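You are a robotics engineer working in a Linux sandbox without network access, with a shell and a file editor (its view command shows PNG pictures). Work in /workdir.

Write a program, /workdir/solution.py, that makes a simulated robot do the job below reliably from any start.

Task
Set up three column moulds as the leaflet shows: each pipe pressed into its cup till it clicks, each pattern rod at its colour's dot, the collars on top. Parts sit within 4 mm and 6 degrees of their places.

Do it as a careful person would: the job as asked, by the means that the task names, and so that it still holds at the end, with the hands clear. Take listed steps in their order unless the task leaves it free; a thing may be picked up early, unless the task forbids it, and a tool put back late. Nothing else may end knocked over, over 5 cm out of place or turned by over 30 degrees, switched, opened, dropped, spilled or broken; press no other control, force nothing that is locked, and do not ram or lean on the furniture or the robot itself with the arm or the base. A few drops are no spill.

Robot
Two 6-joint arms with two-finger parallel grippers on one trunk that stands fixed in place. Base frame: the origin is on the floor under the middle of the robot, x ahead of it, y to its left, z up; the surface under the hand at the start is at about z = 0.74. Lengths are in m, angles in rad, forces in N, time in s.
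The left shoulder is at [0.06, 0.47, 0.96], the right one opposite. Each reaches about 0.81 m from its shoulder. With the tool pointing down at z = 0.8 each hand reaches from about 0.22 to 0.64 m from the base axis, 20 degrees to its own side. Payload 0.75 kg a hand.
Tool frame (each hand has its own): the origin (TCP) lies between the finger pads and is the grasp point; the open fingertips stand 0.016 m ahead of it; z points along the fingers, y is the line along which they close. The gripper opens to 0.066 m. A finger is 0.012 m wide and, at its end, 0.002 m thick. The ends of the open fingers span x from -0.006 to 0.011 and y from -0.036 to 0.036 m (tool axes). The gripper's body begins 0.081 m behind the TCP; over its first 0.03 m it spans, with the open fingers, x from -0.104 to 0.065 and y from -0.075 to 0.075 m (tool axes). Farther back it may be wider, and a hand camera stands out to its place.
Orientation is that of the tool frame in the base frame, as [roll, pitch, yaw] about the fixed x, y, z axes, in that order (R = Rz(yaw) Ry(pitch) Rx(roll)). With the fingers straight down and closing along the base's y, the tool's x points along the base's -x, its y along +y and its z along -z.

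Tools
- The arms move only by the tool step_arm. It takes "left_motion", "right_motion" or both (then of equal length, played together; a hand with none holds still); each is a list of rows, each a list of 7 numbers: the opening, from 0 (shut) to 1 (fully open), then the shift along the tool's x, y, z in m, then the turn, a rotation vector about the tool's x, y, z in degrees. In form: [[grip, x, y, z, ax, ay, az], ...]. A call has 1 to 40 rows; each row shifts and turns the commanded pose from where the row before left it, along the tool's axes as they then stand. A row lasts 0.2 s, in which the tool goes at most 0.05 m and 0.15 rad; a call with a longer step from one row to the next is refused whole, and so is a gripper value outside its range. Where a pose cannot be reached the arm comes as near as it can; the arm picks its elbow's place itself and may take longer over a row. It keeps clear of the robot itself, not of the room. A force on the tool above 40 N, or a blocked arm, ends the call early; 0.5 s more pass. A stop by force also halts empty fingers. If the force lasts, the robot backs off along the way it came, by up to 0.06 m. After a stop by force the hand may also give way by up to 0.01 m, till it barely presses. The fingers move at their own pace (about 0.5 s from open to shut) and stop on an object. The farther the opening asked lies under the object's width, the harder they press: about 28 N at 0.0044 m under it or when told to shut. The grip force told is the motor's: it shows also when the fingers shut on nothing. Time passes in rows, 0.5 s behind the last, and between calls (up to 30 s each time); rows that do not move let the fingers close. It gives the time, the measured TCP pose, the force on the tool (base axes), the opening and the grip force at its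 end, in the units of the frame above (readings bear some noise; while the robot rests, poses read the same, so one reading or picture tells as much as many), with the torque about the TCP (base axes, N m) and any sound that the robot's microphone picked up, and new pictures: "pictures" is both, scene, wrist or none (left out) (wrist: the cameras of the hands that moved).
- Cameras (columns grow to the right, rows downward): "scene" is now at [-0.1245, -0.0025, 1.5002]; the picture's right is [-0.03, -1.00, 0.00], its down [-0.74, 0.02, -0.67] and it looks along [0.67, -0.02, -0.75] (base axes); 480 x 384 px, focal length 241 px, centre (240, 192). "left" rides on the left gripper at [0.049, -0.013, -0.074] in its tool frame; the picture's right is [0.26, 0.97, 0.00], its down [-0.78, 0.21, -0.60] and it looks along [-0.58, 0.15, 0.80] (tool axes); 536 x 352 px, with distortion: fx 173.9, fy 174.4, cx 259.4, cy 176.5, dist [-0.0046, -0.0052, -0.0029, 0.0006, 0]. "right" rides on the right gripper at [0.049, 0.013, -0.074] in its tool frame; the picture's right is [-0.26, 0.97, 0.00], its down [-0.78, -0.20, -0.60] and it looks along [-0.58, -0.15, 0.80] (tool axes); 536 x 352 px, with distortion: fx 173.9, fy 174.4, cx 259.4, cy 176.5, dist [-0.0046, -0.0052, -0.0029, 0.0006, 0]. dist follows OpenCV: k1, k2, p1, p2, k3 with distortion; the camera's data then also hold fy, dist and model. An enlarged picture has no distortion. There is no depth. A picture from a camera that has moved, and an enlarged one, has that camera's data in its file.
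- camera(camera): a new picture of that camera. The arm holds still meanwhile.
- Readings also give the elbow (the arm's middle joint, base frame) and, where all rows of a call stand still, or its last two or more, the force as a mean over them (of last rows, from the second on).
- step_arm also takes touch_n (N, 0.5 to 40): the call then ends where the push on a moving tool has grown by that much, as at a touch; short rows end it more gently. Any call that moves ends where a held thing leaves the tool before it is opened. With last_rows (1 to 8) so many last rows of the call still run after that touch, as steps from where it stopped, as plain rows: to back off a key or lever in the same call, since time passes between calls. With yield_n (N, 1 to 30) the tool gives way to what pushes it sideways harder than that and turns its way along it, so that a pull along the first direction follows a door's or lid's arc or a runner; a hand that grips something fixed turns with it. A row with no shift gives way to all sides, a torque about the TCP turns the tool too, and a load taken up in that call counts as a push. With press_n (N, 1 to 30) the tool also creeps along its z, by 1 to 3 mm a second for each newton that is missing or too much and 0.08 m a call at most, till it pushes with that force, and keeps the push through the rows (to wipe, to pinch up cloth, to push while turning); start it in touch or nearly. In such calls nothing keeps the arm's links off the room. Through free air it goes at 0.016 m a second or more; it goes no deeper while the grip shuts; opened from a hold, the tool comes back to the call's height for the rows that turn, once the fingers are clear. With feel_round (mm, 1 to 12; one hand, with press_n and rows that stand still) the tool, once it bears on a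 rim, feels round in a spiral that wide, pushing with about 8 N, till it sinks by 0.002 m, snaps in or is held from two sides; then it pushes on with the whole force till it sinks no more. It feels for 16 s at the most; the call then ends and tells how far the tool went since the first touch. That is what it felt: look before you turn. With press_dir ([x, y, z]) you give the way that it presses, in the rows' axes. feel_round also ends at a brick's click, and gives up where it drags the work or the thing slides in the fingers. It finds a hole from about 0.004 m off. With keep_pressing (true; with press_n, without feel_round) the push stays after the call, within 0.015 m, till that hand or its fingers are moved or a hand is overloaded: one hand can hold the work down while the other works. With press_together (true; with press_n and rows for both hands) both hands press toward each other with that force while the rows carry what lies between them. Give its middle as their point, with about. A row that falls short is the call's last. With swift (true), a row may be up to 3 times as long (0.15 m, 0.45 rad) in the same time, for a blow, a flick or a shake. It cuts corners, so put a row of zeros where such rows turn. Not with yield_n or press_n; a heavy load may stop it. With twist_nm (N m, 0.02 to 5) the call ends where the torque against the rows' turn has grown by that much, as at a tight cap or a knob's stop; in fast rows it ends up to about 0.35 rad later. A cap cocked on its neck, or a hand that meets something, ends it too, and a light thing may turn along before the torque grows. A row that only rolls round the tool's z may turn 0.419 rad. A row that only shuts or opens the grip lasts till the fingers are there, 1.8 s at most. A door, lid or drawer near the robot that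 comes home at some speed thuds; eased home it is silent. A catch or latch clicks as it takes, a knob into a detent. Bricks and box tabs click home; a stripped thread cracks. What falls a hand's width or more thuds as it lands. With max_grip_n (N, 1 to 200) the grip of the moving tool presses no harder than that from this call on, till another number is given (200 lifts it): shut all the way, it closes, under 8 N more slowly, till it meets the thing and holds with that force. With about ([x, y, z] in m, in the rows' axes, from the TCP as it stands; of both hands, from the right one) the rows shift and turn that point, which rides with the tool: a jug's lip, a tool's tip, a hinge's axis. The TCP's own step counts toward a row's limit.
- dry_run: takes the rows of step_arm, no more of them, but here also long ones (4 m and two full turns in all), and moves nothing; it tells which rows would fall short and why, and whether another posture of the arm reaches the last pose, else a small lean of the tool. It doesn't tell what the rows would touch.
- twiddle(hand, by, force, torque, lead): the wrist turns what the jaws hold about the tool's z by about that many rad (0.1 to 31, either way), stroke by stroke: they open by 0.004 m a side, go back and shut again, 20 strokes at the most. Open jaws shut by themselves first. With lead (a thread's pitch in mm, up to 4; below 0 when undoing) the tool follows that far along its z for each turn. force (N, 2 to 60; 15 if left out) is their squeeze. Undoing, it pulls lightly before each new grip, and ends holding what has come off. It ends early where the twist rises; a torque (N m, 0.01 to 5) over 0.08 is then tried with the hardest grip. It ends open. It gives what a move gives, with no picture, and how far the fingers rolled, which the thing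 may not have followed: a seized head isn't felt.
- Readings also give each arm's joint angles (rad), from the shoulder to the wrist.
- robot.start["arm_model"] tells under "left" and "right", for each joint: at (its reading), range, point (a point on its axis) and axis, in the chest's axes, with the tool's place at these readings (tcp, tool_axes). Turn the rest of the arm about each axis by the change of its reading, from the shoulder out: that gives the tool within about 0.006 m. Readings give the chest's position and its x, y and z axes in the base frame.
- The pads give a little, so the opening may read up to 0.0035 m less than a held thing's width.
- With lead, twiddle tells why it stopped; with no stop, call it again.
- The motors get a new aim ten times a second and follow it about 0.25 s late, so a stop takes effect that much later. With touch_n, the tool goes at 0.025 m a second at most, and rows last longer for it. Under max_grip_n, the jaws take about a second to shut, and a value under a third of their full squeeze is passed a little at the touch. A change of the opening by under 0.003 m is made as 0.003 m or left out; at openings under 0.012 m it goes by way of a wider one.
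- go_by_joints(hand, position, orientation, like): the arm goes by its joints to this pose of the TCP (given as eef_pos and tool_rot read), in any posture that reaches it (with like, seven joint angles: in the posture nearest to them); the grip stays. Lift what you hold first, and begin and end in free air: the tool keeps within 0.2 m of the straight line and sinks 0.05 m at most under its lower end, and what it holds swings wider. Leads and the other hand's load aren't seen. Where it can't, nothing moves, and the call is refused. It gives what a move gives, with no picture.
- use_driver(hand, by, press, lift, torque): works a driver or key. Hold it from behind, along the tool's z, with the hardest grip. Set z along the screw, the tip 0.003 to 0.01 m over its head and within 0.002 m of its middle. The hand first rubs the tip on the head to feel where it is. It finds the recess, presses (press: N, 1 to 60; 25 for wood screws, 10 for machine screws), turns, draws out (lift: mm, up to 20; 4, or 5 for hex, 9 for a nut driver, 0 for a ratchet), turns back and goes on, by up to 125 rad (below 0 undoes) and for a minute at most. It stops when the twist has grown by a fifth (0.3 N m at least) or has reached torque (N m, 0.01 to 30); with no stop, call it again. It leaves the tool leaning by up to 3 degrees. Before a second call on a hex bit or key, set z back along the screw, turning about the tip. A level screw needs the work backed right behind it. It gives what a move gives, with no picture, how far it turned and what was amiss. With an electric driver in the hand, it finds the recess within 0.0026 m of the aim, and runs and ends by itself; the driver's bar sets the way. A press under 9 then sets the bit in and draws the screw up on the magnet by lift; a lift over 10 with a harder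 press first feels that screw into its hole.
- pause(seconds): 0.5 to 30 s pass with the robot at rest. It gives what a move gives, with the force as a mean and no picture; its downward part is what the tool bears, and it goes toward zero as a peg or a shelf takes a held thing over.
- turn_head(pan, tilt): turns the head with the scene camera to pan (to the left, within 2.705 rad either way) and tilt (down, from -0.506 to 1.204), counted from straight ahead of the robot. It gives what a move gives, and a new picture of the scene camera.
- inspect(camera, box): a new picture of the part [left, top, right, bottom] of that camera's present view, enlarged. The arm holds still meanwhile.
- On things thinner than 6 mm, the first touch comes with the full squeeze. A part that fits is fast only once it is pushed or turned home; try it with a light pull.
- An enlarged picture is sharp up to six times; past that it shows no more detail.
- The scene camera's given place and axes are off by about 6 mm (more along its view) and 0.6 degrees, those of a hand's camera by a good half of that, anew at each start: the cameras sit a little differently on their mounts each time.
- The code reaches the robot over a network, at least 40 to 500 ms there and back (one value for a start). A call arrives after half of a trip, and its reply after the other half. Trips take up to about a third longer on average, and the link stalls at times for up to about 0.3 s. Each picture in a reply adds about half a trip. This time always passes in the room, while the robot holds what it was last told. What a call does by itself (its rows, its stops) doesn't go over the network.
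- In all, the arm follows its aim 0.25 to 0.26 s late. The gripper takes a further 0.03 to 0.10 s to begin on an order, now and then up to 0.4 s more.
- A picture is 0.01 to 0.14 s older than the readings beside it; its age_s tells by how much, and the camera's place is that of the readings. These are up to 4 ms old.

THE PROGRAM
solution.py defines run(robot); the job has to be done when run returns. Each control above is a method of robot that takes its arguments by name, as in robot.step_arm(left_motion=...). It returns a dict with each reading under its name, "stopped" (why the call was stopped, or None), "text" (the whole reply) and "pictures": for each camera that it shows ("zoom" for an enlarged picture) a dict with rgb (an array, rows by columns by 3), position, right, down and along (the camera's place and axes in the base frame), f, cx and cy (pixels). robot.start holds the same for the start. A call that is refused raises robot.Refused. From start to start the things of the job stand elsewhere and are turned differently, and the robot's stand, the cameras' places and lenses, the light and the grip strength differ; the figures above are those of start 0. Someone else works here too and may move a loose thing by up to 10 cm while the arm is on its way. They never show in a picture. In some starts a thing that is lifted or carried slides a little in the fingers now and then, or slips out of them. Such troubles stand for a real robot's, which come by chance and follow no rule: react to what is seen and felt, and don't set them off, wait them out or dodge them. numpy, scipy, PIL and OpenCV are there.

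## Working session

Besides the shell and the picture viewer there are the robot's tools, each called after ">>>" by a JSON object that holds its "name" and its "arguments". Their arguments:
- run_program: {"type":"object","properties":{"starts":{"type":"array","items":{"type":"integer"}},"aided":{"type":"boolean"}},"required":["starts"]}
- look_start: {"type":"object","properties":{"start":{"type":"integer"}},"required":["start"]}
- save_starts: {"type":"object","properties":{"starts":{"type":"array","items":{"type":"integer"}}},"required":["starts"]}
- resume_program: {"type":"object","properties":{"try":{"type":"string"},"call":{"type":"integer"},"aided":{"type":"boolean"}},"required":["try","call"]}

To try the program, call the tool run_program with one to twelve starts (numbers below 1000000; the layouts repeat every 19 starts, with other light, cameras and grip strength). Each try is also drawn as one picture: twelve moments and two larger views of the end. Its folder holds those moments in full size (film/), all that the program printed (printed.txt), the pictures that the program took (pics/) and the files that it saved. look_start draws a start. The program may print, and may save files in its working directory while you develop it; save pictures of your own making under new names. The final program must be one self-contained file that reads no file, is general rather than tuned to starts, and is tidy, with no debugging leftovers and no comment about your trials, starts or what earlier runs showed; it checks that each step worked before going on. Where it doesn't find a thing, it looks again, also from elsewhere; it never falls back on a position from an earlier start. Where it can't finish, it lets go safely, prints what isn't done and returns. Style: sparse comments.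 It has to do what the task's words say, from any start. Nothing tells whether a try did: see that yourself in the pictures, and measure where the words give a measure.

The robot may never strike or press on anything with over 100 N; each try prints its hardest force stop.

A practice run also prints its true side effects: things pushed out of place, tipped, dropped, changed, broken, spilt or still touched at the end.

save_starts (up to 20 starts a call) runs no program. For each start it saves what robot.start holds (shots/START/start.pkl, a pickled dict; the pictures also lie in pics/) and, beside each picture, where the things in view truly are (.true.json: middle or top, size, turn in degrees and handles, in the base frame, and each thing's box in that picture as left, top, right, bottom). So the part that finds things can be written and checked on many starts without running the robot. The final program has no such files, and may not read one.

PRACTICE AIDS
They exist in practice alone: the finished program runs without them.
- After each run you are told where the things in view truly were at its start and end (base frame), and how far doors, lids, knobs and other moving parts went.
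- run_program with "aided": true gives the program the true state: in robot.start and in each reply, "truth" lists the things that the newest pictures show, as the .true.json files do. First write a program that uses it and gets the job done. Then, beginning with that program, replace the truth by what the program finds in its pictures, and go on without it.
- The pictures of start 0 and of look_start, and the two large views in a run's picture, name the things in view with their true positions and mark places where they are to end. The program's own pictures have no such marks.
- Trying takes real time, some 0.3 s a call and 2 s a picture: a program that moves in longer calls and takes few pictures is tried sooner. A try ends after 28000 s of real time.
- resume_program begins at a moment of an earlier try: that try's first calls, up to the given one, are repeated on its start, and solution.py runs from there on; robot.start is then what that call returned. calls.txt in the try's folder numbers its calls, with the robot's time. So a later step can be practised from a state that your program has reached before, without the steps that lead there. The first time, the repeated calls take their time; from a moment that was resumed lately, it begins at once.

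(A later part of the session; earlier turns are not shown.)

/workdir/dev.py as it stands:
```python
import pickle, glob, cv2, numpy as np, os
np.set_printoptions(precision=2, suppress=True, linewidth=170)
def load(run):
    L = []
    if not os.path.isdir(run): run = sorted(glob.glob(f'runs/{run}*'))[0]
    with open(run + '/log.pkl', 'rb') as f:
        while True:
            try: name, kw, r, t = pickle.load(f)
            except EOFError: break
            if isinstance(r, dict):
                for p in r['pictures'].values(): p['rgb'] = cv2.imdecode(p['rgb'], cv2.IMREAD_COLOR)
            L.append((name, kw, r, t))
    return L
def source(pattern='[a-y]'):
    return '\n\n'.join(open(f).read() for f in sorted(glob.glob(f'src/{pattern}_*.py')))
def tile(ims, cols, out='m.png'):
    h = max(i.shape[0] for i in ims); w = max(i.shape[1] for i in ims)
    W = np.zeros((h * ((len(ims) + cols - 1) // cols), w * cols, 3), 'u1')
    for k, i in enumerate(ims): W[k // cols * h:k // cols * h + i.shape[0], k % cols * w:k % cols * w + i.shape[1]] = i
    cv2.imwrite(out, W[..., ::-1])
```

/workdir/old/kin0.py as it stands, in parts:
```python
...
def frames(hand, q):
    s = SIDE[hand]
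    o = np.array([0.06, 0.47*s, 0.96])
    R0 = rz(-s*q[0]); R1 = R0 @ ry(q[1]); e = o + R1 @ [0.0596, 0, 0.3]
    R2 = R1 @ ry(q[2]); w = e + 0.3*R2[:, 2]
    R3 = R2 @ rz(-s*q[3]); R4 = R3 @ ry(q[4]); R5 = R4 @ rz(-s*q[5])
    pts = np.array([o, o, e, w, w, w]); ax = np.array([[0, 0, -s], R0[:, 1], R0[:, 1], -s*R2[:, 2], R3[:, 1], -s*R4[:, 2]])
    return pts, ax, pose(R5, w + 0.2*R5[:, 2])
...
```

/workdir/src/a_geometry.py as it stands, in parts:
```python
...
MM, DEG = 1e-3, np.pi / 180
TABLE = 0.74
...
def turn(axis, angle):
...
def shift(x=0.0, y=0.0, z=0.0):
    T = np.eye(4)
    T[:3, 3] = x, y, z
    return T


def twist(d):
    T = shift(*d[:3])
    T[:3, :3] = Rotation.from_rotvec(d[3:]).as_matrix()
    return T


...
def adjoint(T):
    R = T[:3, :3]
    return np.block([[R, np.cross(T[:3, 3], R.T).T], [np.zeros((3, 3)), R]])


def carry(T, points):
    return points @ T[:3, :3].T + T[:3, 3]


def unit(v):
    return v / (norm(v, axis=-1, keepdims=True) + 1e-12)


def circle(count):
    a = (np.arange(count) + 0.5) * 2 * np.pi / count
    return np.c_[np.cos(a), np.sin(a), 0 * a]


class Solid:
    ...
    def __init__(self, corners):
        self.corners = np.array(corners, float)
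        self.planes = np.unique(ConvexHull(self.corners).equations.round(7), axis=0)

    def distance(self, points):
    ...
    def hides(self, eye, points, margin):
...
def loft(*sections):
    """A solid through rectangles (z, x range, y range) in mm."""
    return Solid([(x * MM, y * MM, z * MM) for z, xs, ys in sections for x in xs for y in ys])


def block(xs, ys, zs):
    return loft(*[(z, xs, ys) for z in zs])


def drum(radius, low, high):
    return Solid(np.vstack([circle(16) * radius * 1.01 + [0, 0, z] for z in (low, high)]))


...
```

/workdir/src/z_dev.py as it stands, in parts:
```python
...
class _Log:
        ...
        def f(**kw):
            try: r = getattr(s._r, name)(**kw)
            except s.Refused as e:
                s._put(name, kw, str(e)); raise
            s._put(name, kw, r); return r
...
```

View /workdir/m.png

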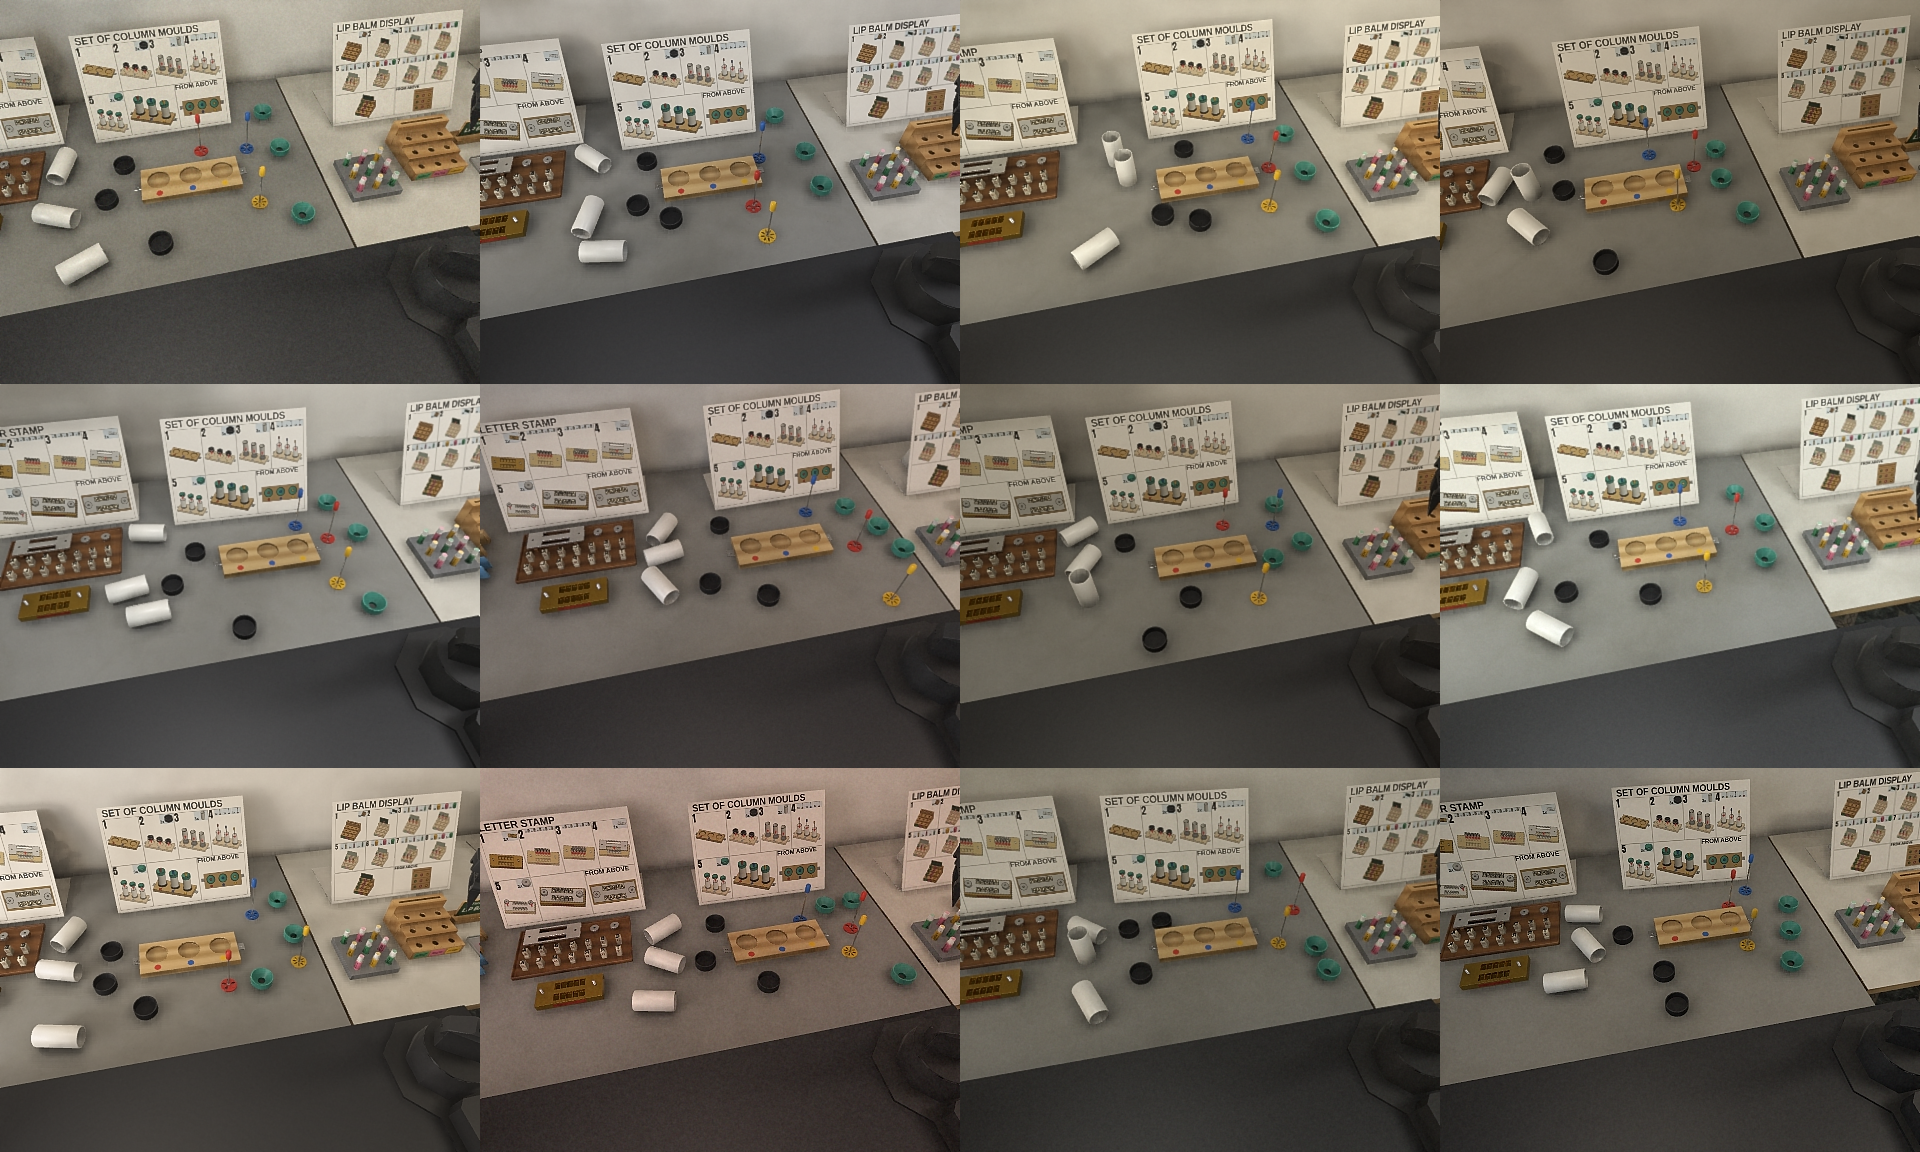

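```bash
cd /workdir && cat > src/b_shapes.py <<'EOF'
# ---------------------------------------------------------------- shapes

TINTS = {"dark": (-.58, -.58, -.58), "white": (.4, .5, .77), "teal": (-.81, .5, .31), "wood": (.71, 0, -.71),
         "red": (.81, -.41, -.41), "blue": (-.62, -.15, .77), "yellow": (.5, .3, -.81), "any": (0, 0, 0)}
COLOURS = ("red", "blue", "yellow")
BOARD_HALF, BOARD_TOP = np.array([53, 135]) * MM, 18.5 * MM
SLOTS = np.array([(8, 88), (8, 0), (8, -88)]) * MM
DOTS = np.array([(-39, 88), (-39, 0), (-39, -88)]) * MM


def curve(points, tangents, inside, tint, main=True):
    """Rows of point, tangent, a point on the tinted side, tint, and whether it is a sure edge."""
    rest = np.r_[inside, TINTS[tint], main]
    return np.c_[points, np.broadcast_to(tangents, points.shape), np.tile(rest, (len(points), 1))]


def ring(radius, centre, count, tint, main=True, inside=None):
    e = circle(count)
    return curve(radius * e + centre, e[:, [1, 0, 2]] * [-1, 1, 0], centre if inside is None else inside, tint, main)


def segment(a, b, count, inside, tint, main=True):
    a, b = np.array(a), np.array(b)
    return curve(a + np.outer((np.arange(count) + 0.5) / count, b - a), unit(b - a), inside, tint, main)


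def flanks(eye, radius, low, high, count, tint, main=True):
    away = np.hypot(*eye[:2])
    if away <= radius:
        return []
    angles = np.arctan2(eye[1], eye[0]) + np.array([1, -1]) * np.arccos(radius / away)
    return [segment((x, y, low), (x, y, high), count, (0, 0, low), tint, main)
            for x, y in radius * np.c_[np.cos(angles), np.sin(angles)]]


def cylinder(eye, radius, low, high, count, tint):
    curves = flanks(eye, radius, low, high, max(2, int(count * (high - low) / (6.3 * radius))), tint)
    front = circle(count) @ eye > radius
    for z, open_to_view in ((low, eye[2] < low), (high, eye[2] > high)):
        curves.append(ring(radius, (0, 0, z), count, tint, inside=(0, 0, (low + high) / 2))[front != open_to_view])
    return curves


def cup_edges(eye):
    return cylinder(eye, 28.9 * MM, 0, 21.8 * MM, 64, "dark")


def pipe_edges(eye):
    bores = [ring(22 * MM, (0, 0, z), 40, "dark", False) for z, seen in ((0, eye[2] < 0), (0.1, eye[2] > 0.1)) if seen]
    return cylinder(eye, 25 * MM, 0, 0.1, 56, "white") + bores


def collar_edges(eye):
    return cylinder(eye, 29 * MM, 0, 28 * MM, 64, "teal")


def rod_edges(eye, colour):
    return cylinder(eye, 20.9 * MM, 0, 3.8 * MM, 56, colour) + flanks(eye, 6.9 * MM, 119 * MM, 136 * MM, 8, colour)


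def board_edges(eye):
    corners = BOARD_HALF * [(1, 1), (-1, 1), (-1, -1), (1, -1)]
    curves = [ring(8.9 * MM, (*dot, BOARD_TOP), 20, "any") for dot in DOTS]
    for a, b in zip(corners, np.roll(corners, 1, 0)):
        z = 0 if (eye[:2] - (a + b) / 2) @ (a + b) > 0 else BOARD_TOP
        curves.append(segment((*a, z), (*b, z), int(norm(a - b) / 0.004), (0, 0, BOARD_TOP / 2), "wood"))
    return curves


def skin(radius, low, high):
    rings = [circle(int(radius / 0.002) + 3) * radius + [0, 0, z] for z in np.linspace(low, high, int((high - low) / 0.012) + 2)]
    return np.vstack(rings + [(0, 0, low), (0, 0, high)])


class Shape:
    """What a kind of thing looks like, the room it takes, and the ways it can lie on the table."""

    def __init__(self, name, tint, edges, solids, points, rests):
        self.name, self.tint, self.edges, self.solids, self.points, self.rests = name, tint, edges, solids, points, rests
        self.middle = (points.min(0) + points.max(0)) / 2
        self.size = np.ptp(points, axis=0).max() / 2


def round_shape(name, tint, edges, parts, pitches):
    parts = np.array(parts) * MM
    points = np.vstack([skin(*part) for part in parts])
    rests = []
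    for pitch, headings in pitches:
        T = turn(1, pitch * DEG) @ shift(z=-parts[:, 2].max() / 2)
        low = min(T[2, 2] * z + T[2, 3] - radius * abs(T[2, 0]) for radius, *ends in parts for z in ends)
        rests.append([shift(z=TABLE - low) @ turn(2, a * DEG) @ T for a in headings])
    return Shape(name, tint, edges, [drum(*part) for part in parts], points, rests)


HALF_TURN, FULL_TURN = range(0, 180, 12), range(0, 360, 12)
CUP = round_shape("cup", "dark", cup_edges, [(29, 0, 22)], [(0, [0])])
PIPE = round_shape("pipe", "white", pipe_edges, [(25, 0, 100)], [(0, [0]), (90, HALF_TURN)])
COLLAR = round_shape("collar", "teal", collar_edges, [(29, 0, 28)], [(0, [0])])
RODS = [round_shape("rod", colour, lambda eye, colour=colour: rod_edges(eye, colour),
                    [(21, 0, 4), (2.5, 4, 115), (7, 115, 140)], [(0, [0]), (96, FULL_TURN)]) for colour in COLOURS]
BOARD = Shape("board", "wood", board_edges, [block((-53, 53), (-135, 135), (0, BOARD_TOP / MM))],
              np.array(list(product(np.linspace(-53, 53, 10), np.linspace(-135, 135, 24), [BOARD_TOP / MM]))) * MM,
              [[shift(z=TABLE) @ turn(2, a * DEG) for a in range(-24, 25, 3)]])

FULL_OPENING = 0.066
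FINGER = [((16, (-1, 11), (33, 35)), (-40, (-20, 18), (38.5, 58))),
          ((-40, (-20, 18), (38.5, 58)), (-58, (-25, 29), (39.5, 60)), (-75, (-18, 21), (40, 60)))]
FINGERS = [(side, loft(*[(z, xs, side * np.array(ys)) for z, xs, ys in piece])) for piece in FINGER for side in (1, -1)]
HAND_BODY = [block((-35, 28), (-75, 75), (-106, -75)), block((20, 66), (-22, 22), (-96, -72)),
             block((-114, -35), (-22, 22), (-140, -92)), block((-37, 28), (-30, 30), (-215, -106))]
LINK_BODIES = [(1, loft((0, (-40, 40), (-40, 40)), (300, (-30, 90), (-35, 35)))),
               (2, block((-30, 30), (-30, 30), (-30, 200))), (3, block((-40, 40), (-40, 40), (-100, 30)))]


def finger_solids(tool, opening):
    return [(solid, tool @ shift(y=side * (opening - FULL_OPENING) / 2)) for side, solid in FINGERS]


def arm_solids(frames, opening):
    return (finger_solids(frames[6], opening) + [(solid, frames[6]) for solid in HAND_BODY]
            + [(solid, frames[joint]) for joint, solid in LINK_BODIES])
EOF
cat > src/c_belief.py <<'EOF'
# ---------------------------------------------------------------- one Kalman filter over all poses

def spread(millimetres, degrees, about=np.eye(4)):
    """Covariance of a twist whose errors are independent in the frame `about`."""
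    A = adjoint(about) * np.r_[np.ones(3) * millimetres * MM, np.ones(3) * degrees * DEG]
    return A @ A.T


class Belief:
    def __init__(self):
        self.cov = np.zeros((0, 0))
        self.owners = []

    def claim(self, owner, cov):
        index = slice(len(self.cov), len(self.cov) + len(cov))
        self.cov = np.pad(self.cov, (0, len(cov)))
        self.cov[index, index] = cov
        self.owners.append(owner)
        return index

    def transform(self, index, rows):
        self.cov[index] = rows @ self.cov
        self.cov[:, index] = self.cov @ rows.T

    def update(self, J, information, pull):
        gain = self.cov @ J.T @ inv(np.eye(len(J)) + information @ J @ self.cov @ J.T)
        self.cov -= gain @ information @ J @ self.cov
        self.cov = (self.cov + self.cov.T) / 2
        change = gain @ pull
        for owner in self.owners:
            owner.correct(change[owner.index])


class Frame:
    """An uncertain pose, relative to a parent frame or to the base."""

    def __init__(self, belief, parent, local, cov):
        self.belief, self.parent, self.local = belief, parent, local
        self.index = belief.claim(self, cov)

    @property
    def pose(self):
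        return self.parent.pose @ self.local if self.parent else self.local

    def correct(self, change):
        self.local = self.local @ twist(change)

    def jacobian(self):
        J = self.parent.jacobian() if self.parent else np.zeros((6, len(self.belief.cov)))
        J[:, self.index] += adjoint(self.pose)
        return J

    def jacobian_from(self, other):
        return adjoint(inv(self.pose)) @ (self.jacobian() - (other.jacobian() if other else 0))

    def loosen(self, cov):
        self.belief.cov[self.index, self.index] += cov

    def put(self, parent, local, cov):
        self.parent, self.local = parent, local
        self.belief.cov[self.index] = self.belief.cov[:, self.index] = 0
        self.loosen(cov)

    def pass_to(self, parent):
        self.belief.transform(self.index, self.jacobian_from(parent))
        self.parent, self.local = parent, inv(parent.pose) @ self.pose if parent else self.pose
EOF
cat > src/d_vision.py <<'EOF'
# ---------------------------------------------------------------- pictures

def colour_mask(rgb, tint):
    """Pixels of a tint, in a picture scaled so that the table is (1, 1, 1)."""
    r, g, b = np.moveaxis(rgb, -1, 0)
    top, bottom = rgb.max(-1), rgb.min(-1)
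    return {"dark": lambda: top < 0.55, "white": lambda: (bottom > 0.85) & (bottom > 0.8 * top) & (top > 1.05),
            "teal": lambda: (r < 0.7 * g) & (b < 1.1 * g) & (b > 0.6 * g), "wood": lambda: (b < 0.72 * r) & (g > 0.68 * r) & (r > 0.8),
            "red": lambda: np.maximum(g, b) < 0.6 * r, "blue": lambda: (r < 0.65 * b) & (g < 0.85 * b),
            "yellow": lambda: (b < 0.45 * r) & (g > 0.65 * r), "table": lambda: (bottom > 0.82 * top) & (bottom > 0.5) & (top < 1.3)}[tint]()


class View:
    def __init__(self, picture, camera):
        self.rgb, self.camera = picture["rgb"].astype(np.float32), camera
        self.size = np.array(self.rgb.shape[1::-1])
        self.focal = np.array([picture["f"], picture.get("fy", picture["f"])])
        self.centre = np.array([picture["cx"], picture["cy"]]) - 0.5
        self.dist = picture.get("dist")
        self.slopes = {}

    def pixels(self, points):
        x = points[..., :2] / np.maximum(points[..., 2:], 1e-3)
        if self.dist is not None:
            k1, k2, p1, p2 = self.dist[:4]
            r2 = np.minimum((x * x).sum(-1, keepdims=True), 4)
            x = x * (1 + k1 * r2 + k2 * r2 * r2 + 2 * (x @ [p2, p1])[..., None]) + r2 * [p2, p1]
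        return x * self.focal + self.centre

    def project(self, points):
        return self.pixels(carry(inv(self.camera.pose), points))

    def holds(self, uv, border=4):
        return ((uv >= border) & (uv <= self.size - 1 - border)).all(-1)

    def read(self, image, uv):
        uv = np.clip(uv + 0.5, 0, self.size - 1).astype(int)
        return image[uv[..., 1], uv[..., 0]]

    def hidden(self, points, solids, margin=1.5 * MM):
        eye, hidden = self.camera.pose[:3, 3], np.zeros(len(points), bool)
        for solid, T in solids:
            back = inv(T)
            hidden |= solid.hides(carry(back, eye), carry(back, points), margin)
        return hidden

    def match(self, uv, edges, blur):
        """How well the picture's slopes agree with the edges, for many placings uv of them."""
        if blur not in self.slopes:
            soft = cv2.GaussianBlur(self.rgb, (0, 0), blur) * blur / 8
            self.slopes[blur] = np.dstack([cv2.Sobel(soft, -1, 1, 0), cv2.Sobel(soft, -1, 0, 1)])
        slopes = self.read(self.slopes[blur], uv)
        fall = -(slopes[..., :3] * edges.normal[:, :1] + slopes[..., 3:] * edges.normal[:, 1:])
        return (np.clip(edges.tinted(fall), 0, 9) * self.holds(uv, 0)).mean(-1) / 9

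    def nearest_edges(self, edges, reach):
        """Offset along each normal to the best edge near by, and its contrast."""
        steps = np.arange(-reach - 1, reach + 1.1, 0.5)
        across = edges.normal[:, ::-1] * [1, -1]
        line = edges.uv + steps[:, None, None] * edges.normal
        profile = sum(cv2.remap(self.rgb, (line + k * across).astype(np.float32), None, cv2.INTER_CUBIC,
                                borderMode=cv2.BORDER_REPLICATE) for k in (-1, 0, 1)) / 3
        fall = edges.tinted(profile[:-2] - profile[2:])
        steps, before, here, after = steps[2:-2], fall[:-2], fall[1:-1], fall[2:]
        peaks = np.where((here >= before) & (here > after), here, 0)
        best = (peaks * np.exp(-0.5 * (steps[:, None] / (reach + 0.5)) ** 2)).argmax(0), np.arange(len(edges.uv))
        bend = np.minimum(before - 2 * here + after, -1e-6)[best]
        return steps[best[0]] + np.clip(0.25 * (before - after)[best] / bend, -0.5, 0.5), peaks[best]


class Edges:
    """The edges that a shape at a pose would show in a view."""

    def __init__(self, view, shape, pose, solids=None):
        T = inv(view.camera.pose) @ pose
        eye = inv(T)[:3, 3]
        rows = np.vstack(shape.edges(eye))
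        self.whole = rows[:, 12].sum()
        if solids is not None:
            rows = rows[view.holds(view.pixels(carry(T, rows[:, :3]))) & ~view.hidden(carry(pose, rows[:, :3]), solids)]
        self.points, self.inside, self.tint, self.main = rows[:, :3], rows[:, 6:9], rows[:, 9:12], rows[:, 12] > 0
        outward = unit(np.cross(self.points - eye, rows[:, 3:6]))
        outward *= np.sign(((self.points - self.inside) * outward).sum(1))[:, None]
        seen, flat = carry(T, self.points), outward @ T[:2, :3].T
        self.uv, self.normal = view.pixels(seen), unit(flat)
        self.scale = view.focal[0] / (np.maximum(seen[:, 2], 1e-3) * (norm(flat, axis=1) + 1e-9))
        self.motion = self.scale[:, None] * np.c_[outward, np.cross(self.points, outward)]

    def tinted(self, fall):
        return np.where(self.tint.any(1), (fall * self.tint).sum(-1), norm(fall, axis=-1))


class Fit:
    """A shape fitted to a view, starting from a pose with the covariance `cov`."""

    def __init__(self, view, shape, pose, cov, solids):
        self.quality = self.share = 0
        edges = Edges(view, shape, pose, solids)
        if edges.main.sum() < 12:
            return
        change = self.coarse(view, edges, cov)
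        for reach in (4, 3, 2, 2):
            edges = Edges(view, shape, pose @ twist(change), solids)
            if edges.main.sum() < 12:
                return
            offset, contrast = view.nearest_edges(edges, reach)
            wanted, miss = offset + edges.motion @ change, offset
            for width in (1, 0.6, 0.4):
                weight = np.clip(contrast / 5 - 0.6, 0, 1) / (1 + (miss / (width * reach * 0.7)) ** 2) ** 2 / 0.5 ** 2
                self.information, self.pull = (edges.motion.T * weight) @ edges.motion, (edges.motion.T * weight) @ wanted
                change = cov @ np.linalg.solve(np.eye(6) + self.information @ cov, self.pull)
                miss = wanted - edges.motion @ change
        found = (contrast > 4) & (np.abs(miss) < np.clip(0.6 * MM * edges.scale, 0.8, 1.5))
        self.quality, self.share = found[edges.main].mean(), edges.main.sum() / edges.whole
        self.pose, self.change, self.edges, self.found, self.miss = pose @ twist(change), change, edges, found, miss
        self.temper(view, shape)

    @staticmethod
    def coarse(view, edges, cov):
        values, vectors = np.linalg.eigh(cov)
        root = vectors * np.sqrt(np.maximum(values, 0))
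        _, sizes, modes = np.linalg.svd(edges.motion @ root / np.sqrt(len(edges.uv)), full_matrices=False)
        blur = 1.5 if sizes[0] < 5 else 3
        counts = np.minimum(np.round(3 * sizes[:3] / blur), (12, 10, 4)).astype(int)
        grid = np.array(list(product(*[np.linspace(-3, 3, 2 * n + 1) if n else [0] for n in counts])))
        changes = grid @ modes[:3] @ root.T
        T = inv(view.camera.pose) @ edges.pose
        moved = edges.points + changes[:, None, :3] + np.cross(changes[:, None, 3:], edges.points)
        score = view.match(view.pixels(carry(T, moved)), edges, blur)
        return changes[np.argmax(score - 0.012 * (grid ** 2).sum(1))]

    def temper(self, view, shape):
        """Allow for errors that do not average out along the edges."""
        sight = inv(self.pose) @ view.camera.pose[:, 3] - [*shape.middle, 1]
        distance = norm(sight)
        error = 0.1 * MM + 0.1 * distance / view.focal[0]
        floor = spread(error / MM, error / shape.size / DEG, shift(*shape.middle))
        floor[:3, :3] += np.outer(sight[:3], sight[:3]) * (error / shape.size) ** 2
        damping = inv(np.eye(6) + self.information @ floor)
        self.information, self.pull = damping @ self.information, damping @ self.pull


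def candidates(view, shape, mask, region, count=10):
    """Poses at rest on the table where the picture looks most like the shape."""
    step, found = 4 * MM, []
    tile = step * (np.array(list(product(range(20), range(20), [0]))) - [9.5, 9.5, 0])
    for x, y in product(*[np.arange(low + 0.04, high + 0.04, 0.08) for low, high in region]):
        around = view.project(tile[::7] * 2 + [x, y, TABLE + shape.middle[2] / 3])
        if not (view.read(mask, around) & view.holds(around)).any():
            continue
        for rest in sum(shape.rests, []):
            pose = shift(x, y) @ rest
            edges = Edges(view, shape, pose)
            probes = view.project(carry(pose, 0.8 * edges.points + 0.2 * edges.inside)[edges.main][::7] + tile[:, None])
            places = tile[(view.read(mask, probes) & view.holds(probes)).mean(1) > 0.4]
            if len(places):
                blur = 1.5 if np.median(edges.scale) * step < 3 else 3
                score = view.match(view.project(carry(pose, edges.points) + places[:, None]), edges, blur)
                found.append((score.max(), shift(*places[score.argmax()]) @ pose))
    chosen = []
    for score, pose in sorted(found, key=lambda entry: -entry[0]):
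        if score > 0.3 and len(chosen) < count and all(
                norm(carry(pose - other, shape.middle)) > 0.025 or abs(pose[:3, 2] @ other[:3, 2]) < 0.8 for other in chosen):
            chosen.append(pose)
    return chosen
EOF
sed -i 's/        T = inv(view.camera.pose) @ pose\n        eye/XX/' src/d_vision.py
python3 - <<'EOF'
s=open('/workdir/src/d_vision.py').read()
s=s.replace("""        T = inv(view.camera.pose) @ pose
        eye = inv(T)[:3, 3]""","""        self.relative = T = inv(view.camera.pose) @ pose
        eye = inv(T)[:3, 3]""")
s=s.replace("""        T = inv(view.camera.pose) @ edges.pose
""","").replace("view.pixels(carry(T, moved))","view.pixels(carry(edges.relative, moved))")
open('/workdir/src/d_vision.py','w').write(s)
EOF
cat > fing.py <<'EOF'
from dev import *
exec(source('[a-d]'))
R=[f'runs/007_start{s}' for s in range(10)]+[f'runs/008_start{s}' for s in range(10,19)]
def told(p): 
    T=shift(*p['position']); T[:3,:3]=Rotation.from_matrix(np.array([p['right'],p['down'],p['along']]).T).as_matrix(); return T
def readpose(r,h):
    T=shift(*r[h+'_eef_pos']); T[:3,:3]=Rotation.from_euler('xyz',r[h+'_tool_rot']).as_matrix(); return T
if __name__=='__main__':
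    ims=[]
    L=pickle.load(open('runs/006_start0/log.pkl','rb'))
    D=[(l[1],'right') for l in L if l[0]=='open']+[(load(R[k])[-2][2],'left') for k in (3,4)]
    for r,h in D:
        p=r['pictures'][h]; B=Belief(); c=Frame(B,None,inv(readpose(r,h))@told(p),np.eye(6)); v=View(p,c)
        k=1.6; im=cv2.resize(np.clip(p['rgb']*1.5,0,255).astype('u1'),None,fx=k,fy=k,interpolation=cv2.INTER_CUBIC)
        for s,T in finger_solids(np.eye(4),r[h+'_opening']):
            P=carry(T,s.corners); P=np.vstack([a+(b-a)*t for a in P for b in P for t in np.linspace(0,1,9)]); P=P[carry(inv(c.pose),P)[:,2]>0.005]
            u=np.clip(v.project(P),-3000,3000); cv2.polylines(im,[cv2.convexHull(((u+0.5)*k).astype('i4'))],True,(255,0,255),1)
        ims.append(im)
    tile(ims,2)
EOF
python3 fing.py
```

```text
(no output)
```

View /workdir/m.png

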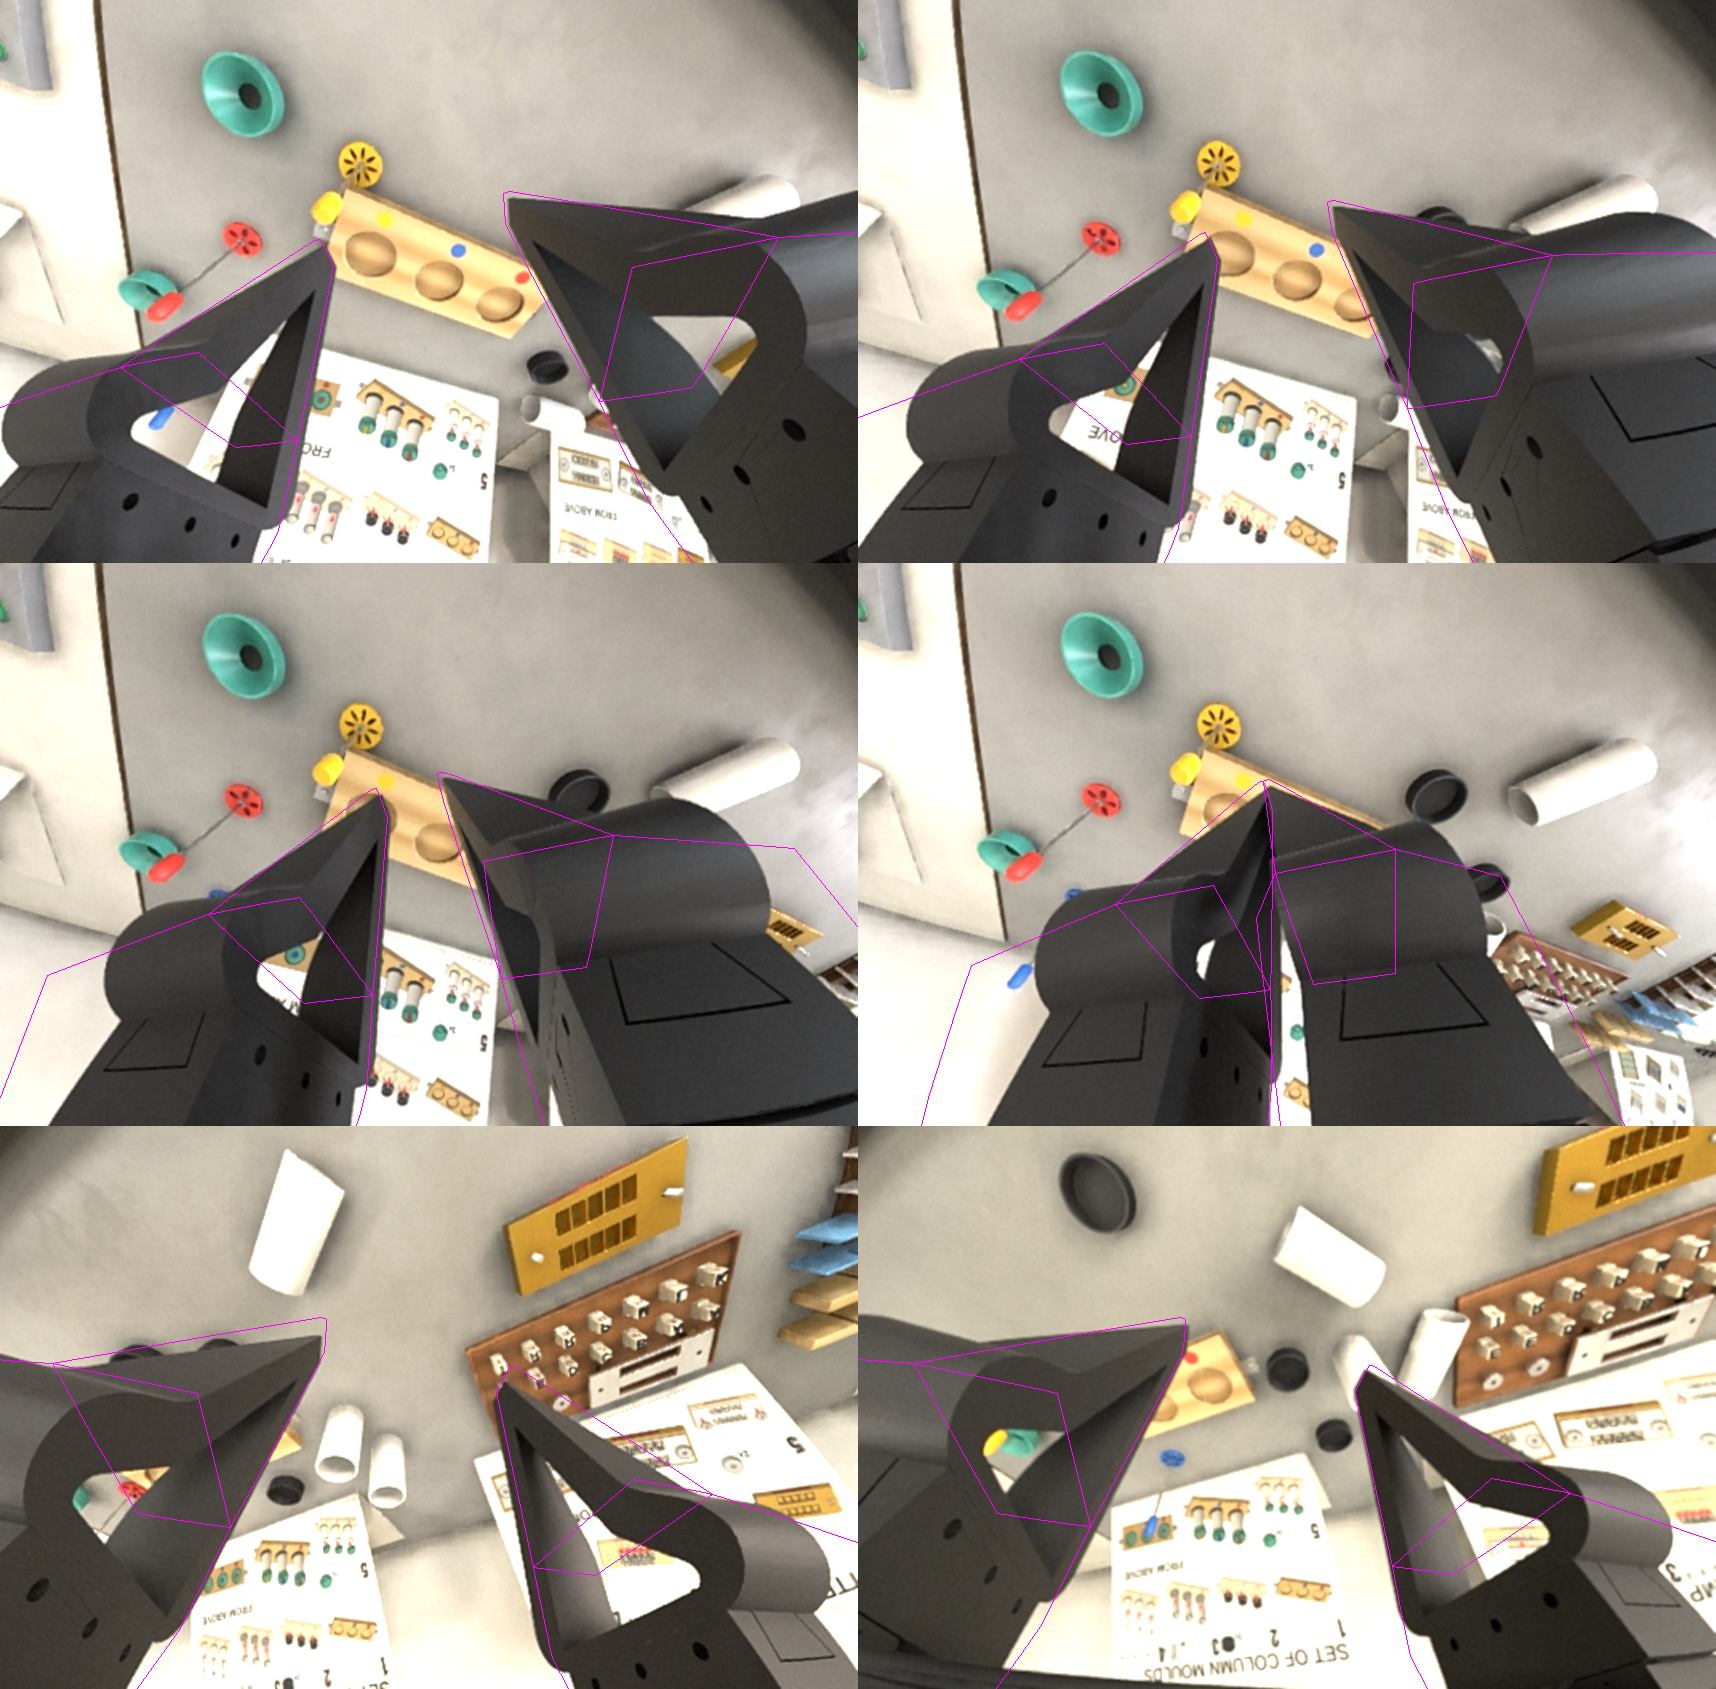

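```bash
cd /workdir && python3 - <<'EOF'
s=open('src/a_geometry.py').read()
s=s.replace("""        self.planes = np.unique(ConvexHull(self.corners).equations.round(7), axis=0)
""","""        self.hull = ConvexHull(self.corners)
        self.planes = np.unique(self.hull.equations.round(7), axis=0)

    def outline(self, eye):
        front = self.hull.equations @ [*eye, 1] > 0
        faces, sides = np.nonzero(front[:, None] & ~front[self.hull.neighbors])
        return [self.corners[np.delete(self.hull.simplices[face], side)] for face, side in zip(faces, sides)]
""")
open('src/a_geometry.py','w').write(s)
s=open('src/b_shapes.py').read()
a=s.index("def board_edges"); b=s.index("def skin")
s=s[:a]+'''def outline(eye, solid, spacing, tint):
    return [segment(a, b, int(norm(a - b) / spacing), solid.corners.mean(0), tint) for a, b in solid.outline(eye)]


def board_edges(eye):
    return outline(eye, BOARD_SOLID, 4 * MM, "wood") + [ring(8.9 * MM, (*dot, BOARD_TOP), 20, "any") for dot in DOTS]


def finger_edges(eye, opening):
    rows = []
    for side, solid in FINGERS[:2]:
        move = np.array([0, side * (opening - FULL_OPENING) / 2, 0])
        rows += [part + np.r_[move, 0, 0, 0, move, 0, 0, 0, 0] for part in outline(eye - move, solid, 1.5 * MM, "dark")]
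    return [part[part[:, 2] > -0.022] for part in rows]


'''+s[b:]
s=s.replace("""SLOTS = np""","""BOARD_SOLID = block((-53, 53), (-135, 135), (0, BOARD_TOP / MM))
SLOTS = np""").replace("BOARD_HALF, BOARD_TOP = np.array([53, 135]) * MM, 18.5 * MM","BOARD_TOP = 18.5 * MM").replace("[block((-53, 53), (-135, 135), (0, BOARD_TOP / MM))],","[BOARD_SOLID],")
s=s.replace("segment(a, b, count, inside, tint, main=True):\n    a, b = np.array(a), np.array(b)\n    return curve(a + np.outer((np.arange(count) + 0.5) / count, b - a)","segment(a, b, count, inside, tint, main=True):\n    a, b = np.array(a), np.array(b)\n    return curve(a + np.outer((np.arange(count) + 0.5) / max(count, 1), b - a)")
open('src/b_shapes.py','w').write(s)
EOF
cat > fing2.py <<'EOF'
from fing import *
import fing
from scipy.optimize import least_squares
L=pickle.load(open('runs/006_start0/log.pkl','rb'))
D=[(l[1],'right',0) for l in L if l[0]=='open'][:3]
for k,r in enumerate(R):
    l=load(r)
    for j in (-2,-1):
        D+=[(l[j][2],'right',2*k),(l[j][2],'left',2*k+1)]
def setp(p):
    fing.FINGERS[:2]=[(s,loft((16,p[0:2],s*p[2:4]),(-40,p[4:6],s*p[6:8]))) for s in (1,-1)]
p=np.array([-1,10,33,35,-20,18,38.5,58.])
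V=[]
for r,h,k in D:
    c=Frame(Belief(),None,inv(readpose(r,h))@told(r['pictures'][h]),np.eye(6)); V.append((View(r['pictures'][h],c),r[h+'_opening'],k))
for it in range(5):
    setp(p); H=np.diag([1,1,1e2,1e2,.1,.1,1,.1])*1.; g=np.zeros(8); Q=[]; X=[]
    for v,o,k in V:
        sh=Shape('f','dark',lambda e:finger_edges(e,o),[],np.array([[0,-.033,0],[0,.033,0.016]]),[])
        cov=spread(2.5,0.3,v.camera.pose); f=Fit(v,sh,np.eye(4),cov,[]); Q.append(f.quality)
        e=f.edges; off,con=v.nearest_edges(Edges(v,sh,f.pose,[]),2); e=Edges(v,sh,f.pose,[]); w=(con>5)/(1+(off/0.5)**2)**2/4
        # derivative of the points by the parameters
        t=(0.016-e.points[:,2])/0.056; side=np.sign(e.points[:,1]); y=np.abs(e.points[:,1])-(o-0.066)/2
        lo=lambda a,b:(p[a]*(1-t)+p[b]*t)*MM
        sx=(e.points[:,0]-lo(0,4))/(lo(1,5)-lo(0,4)); sy=(y-lo(2,6))/(lo(3,7)-lo(2,6)); mx=e.motion[:,0]*MM; my=e.motion[:,1]*side*MM
        A=np.c_[mx*(1-t)*(1-sx),mx*(1-t)*sx,my*(1-t)*(1-sy),my*(1-t)*sy,mx*t*(1-sx),mx*t*sx,my*t*(1-sy),my*t*sy]
        r_=off+e.motion@f.change; W=np.diag(w); Bm=e.motion; Wm=W-W@Bm@inv(inv(cov)+Bm.T@W@Bm)@Bm.T@W
        H+=A.T@Wm@A; g+=A.T@Wm@r_; X.append(f.change[:3]/MM)
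    p=p+np.linalg.solve(H,g); X=np.array(X)
    print(p,np.median(Q),np.min(Q),'mean',X.mean(0),'sd',X.std(0),'repeat',(X[3:].reshape(-1,2,2,3)[:,0]-X[3:].reshape(-1,2,2,3)[:,1]).std((0,1)))
print(X[:3],np.array(Q))
EOF
python3 fing2.py
```

```text
[ -1.69   8.72  32.97  35.   -21.69  17.53  38.52  59.72] 0.7704918032786885 0.6721311475409836 mean [-1.15 -0.03  0.07] sd [2.27 1.91 3.14] repeat [0.22 0.21 0.4 ]
[ -1.8    8.15  32.96  34.99 -21.78  18.41  38.49  61.16] 0.9836065573770492 0.7622950819672131 mean [-0.15 -0.03  0.08] sd [2.3  1.9  3.12] repeat [0.2  0.21 0.29]
[ -1.8    8.03  32.96  35.01 -21.68  18.9   38.37  60.36] 0.9836065573770492 0.8360655737704918 mean [-0.07 -0.02 -0.13] sd [2.3  1.91 3.13] repeat [0.2  0.21 0.27]
[ -1.8    8.    32.97  35.02 -21.65  19.    38.33  60.13] 0.9918032786885246 0.8278688524590164 mean [-0.02 -0.02 -0.21] sd [2.29 1.91 3.13] repeat [0.2  0.21 0.28]
[ -1.79   8.    32.97  35.04 -21.65  19.02  38.32  60.08] 0.9918032786885246 0.8278688524590164 mean [-0.01 -0.02 -0.22] sd [2.29 1.91 3.13] repeat [0.2  0.21 0.27]
[[ 0.46  1.15 -0.31]
 [ 0.38  1.31 -0.03]
 [ 0.83  1.53 -1.03]] [1.   0.96 0.99 0.97 0.9  0.96 0.99 0.99 0.99 0.98 1.   0.97 0.84 1.   0.98 0.95 0.93 1.   0.98 1.   1.   0.98 1.   0.99 0.96 1.   1.   0.97 0.9  0.99 0.97 1.   0.98
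 1.   0.99 0.98 0.99 0.95 0.85 1.   1.   0.99 1.   1.   0.95 1.   0.95 0.96 0.93 1.   1.   1.   0.98 1.   0.99 1.   0.94 0.99 1.   0.98 0.83 0.89 0.97 1.   0.94 1.
 0.96 1.   0.96 0.99 0.91 0.99 1.   0.99 0.91 1.   0.84 0.98 0.84]
```

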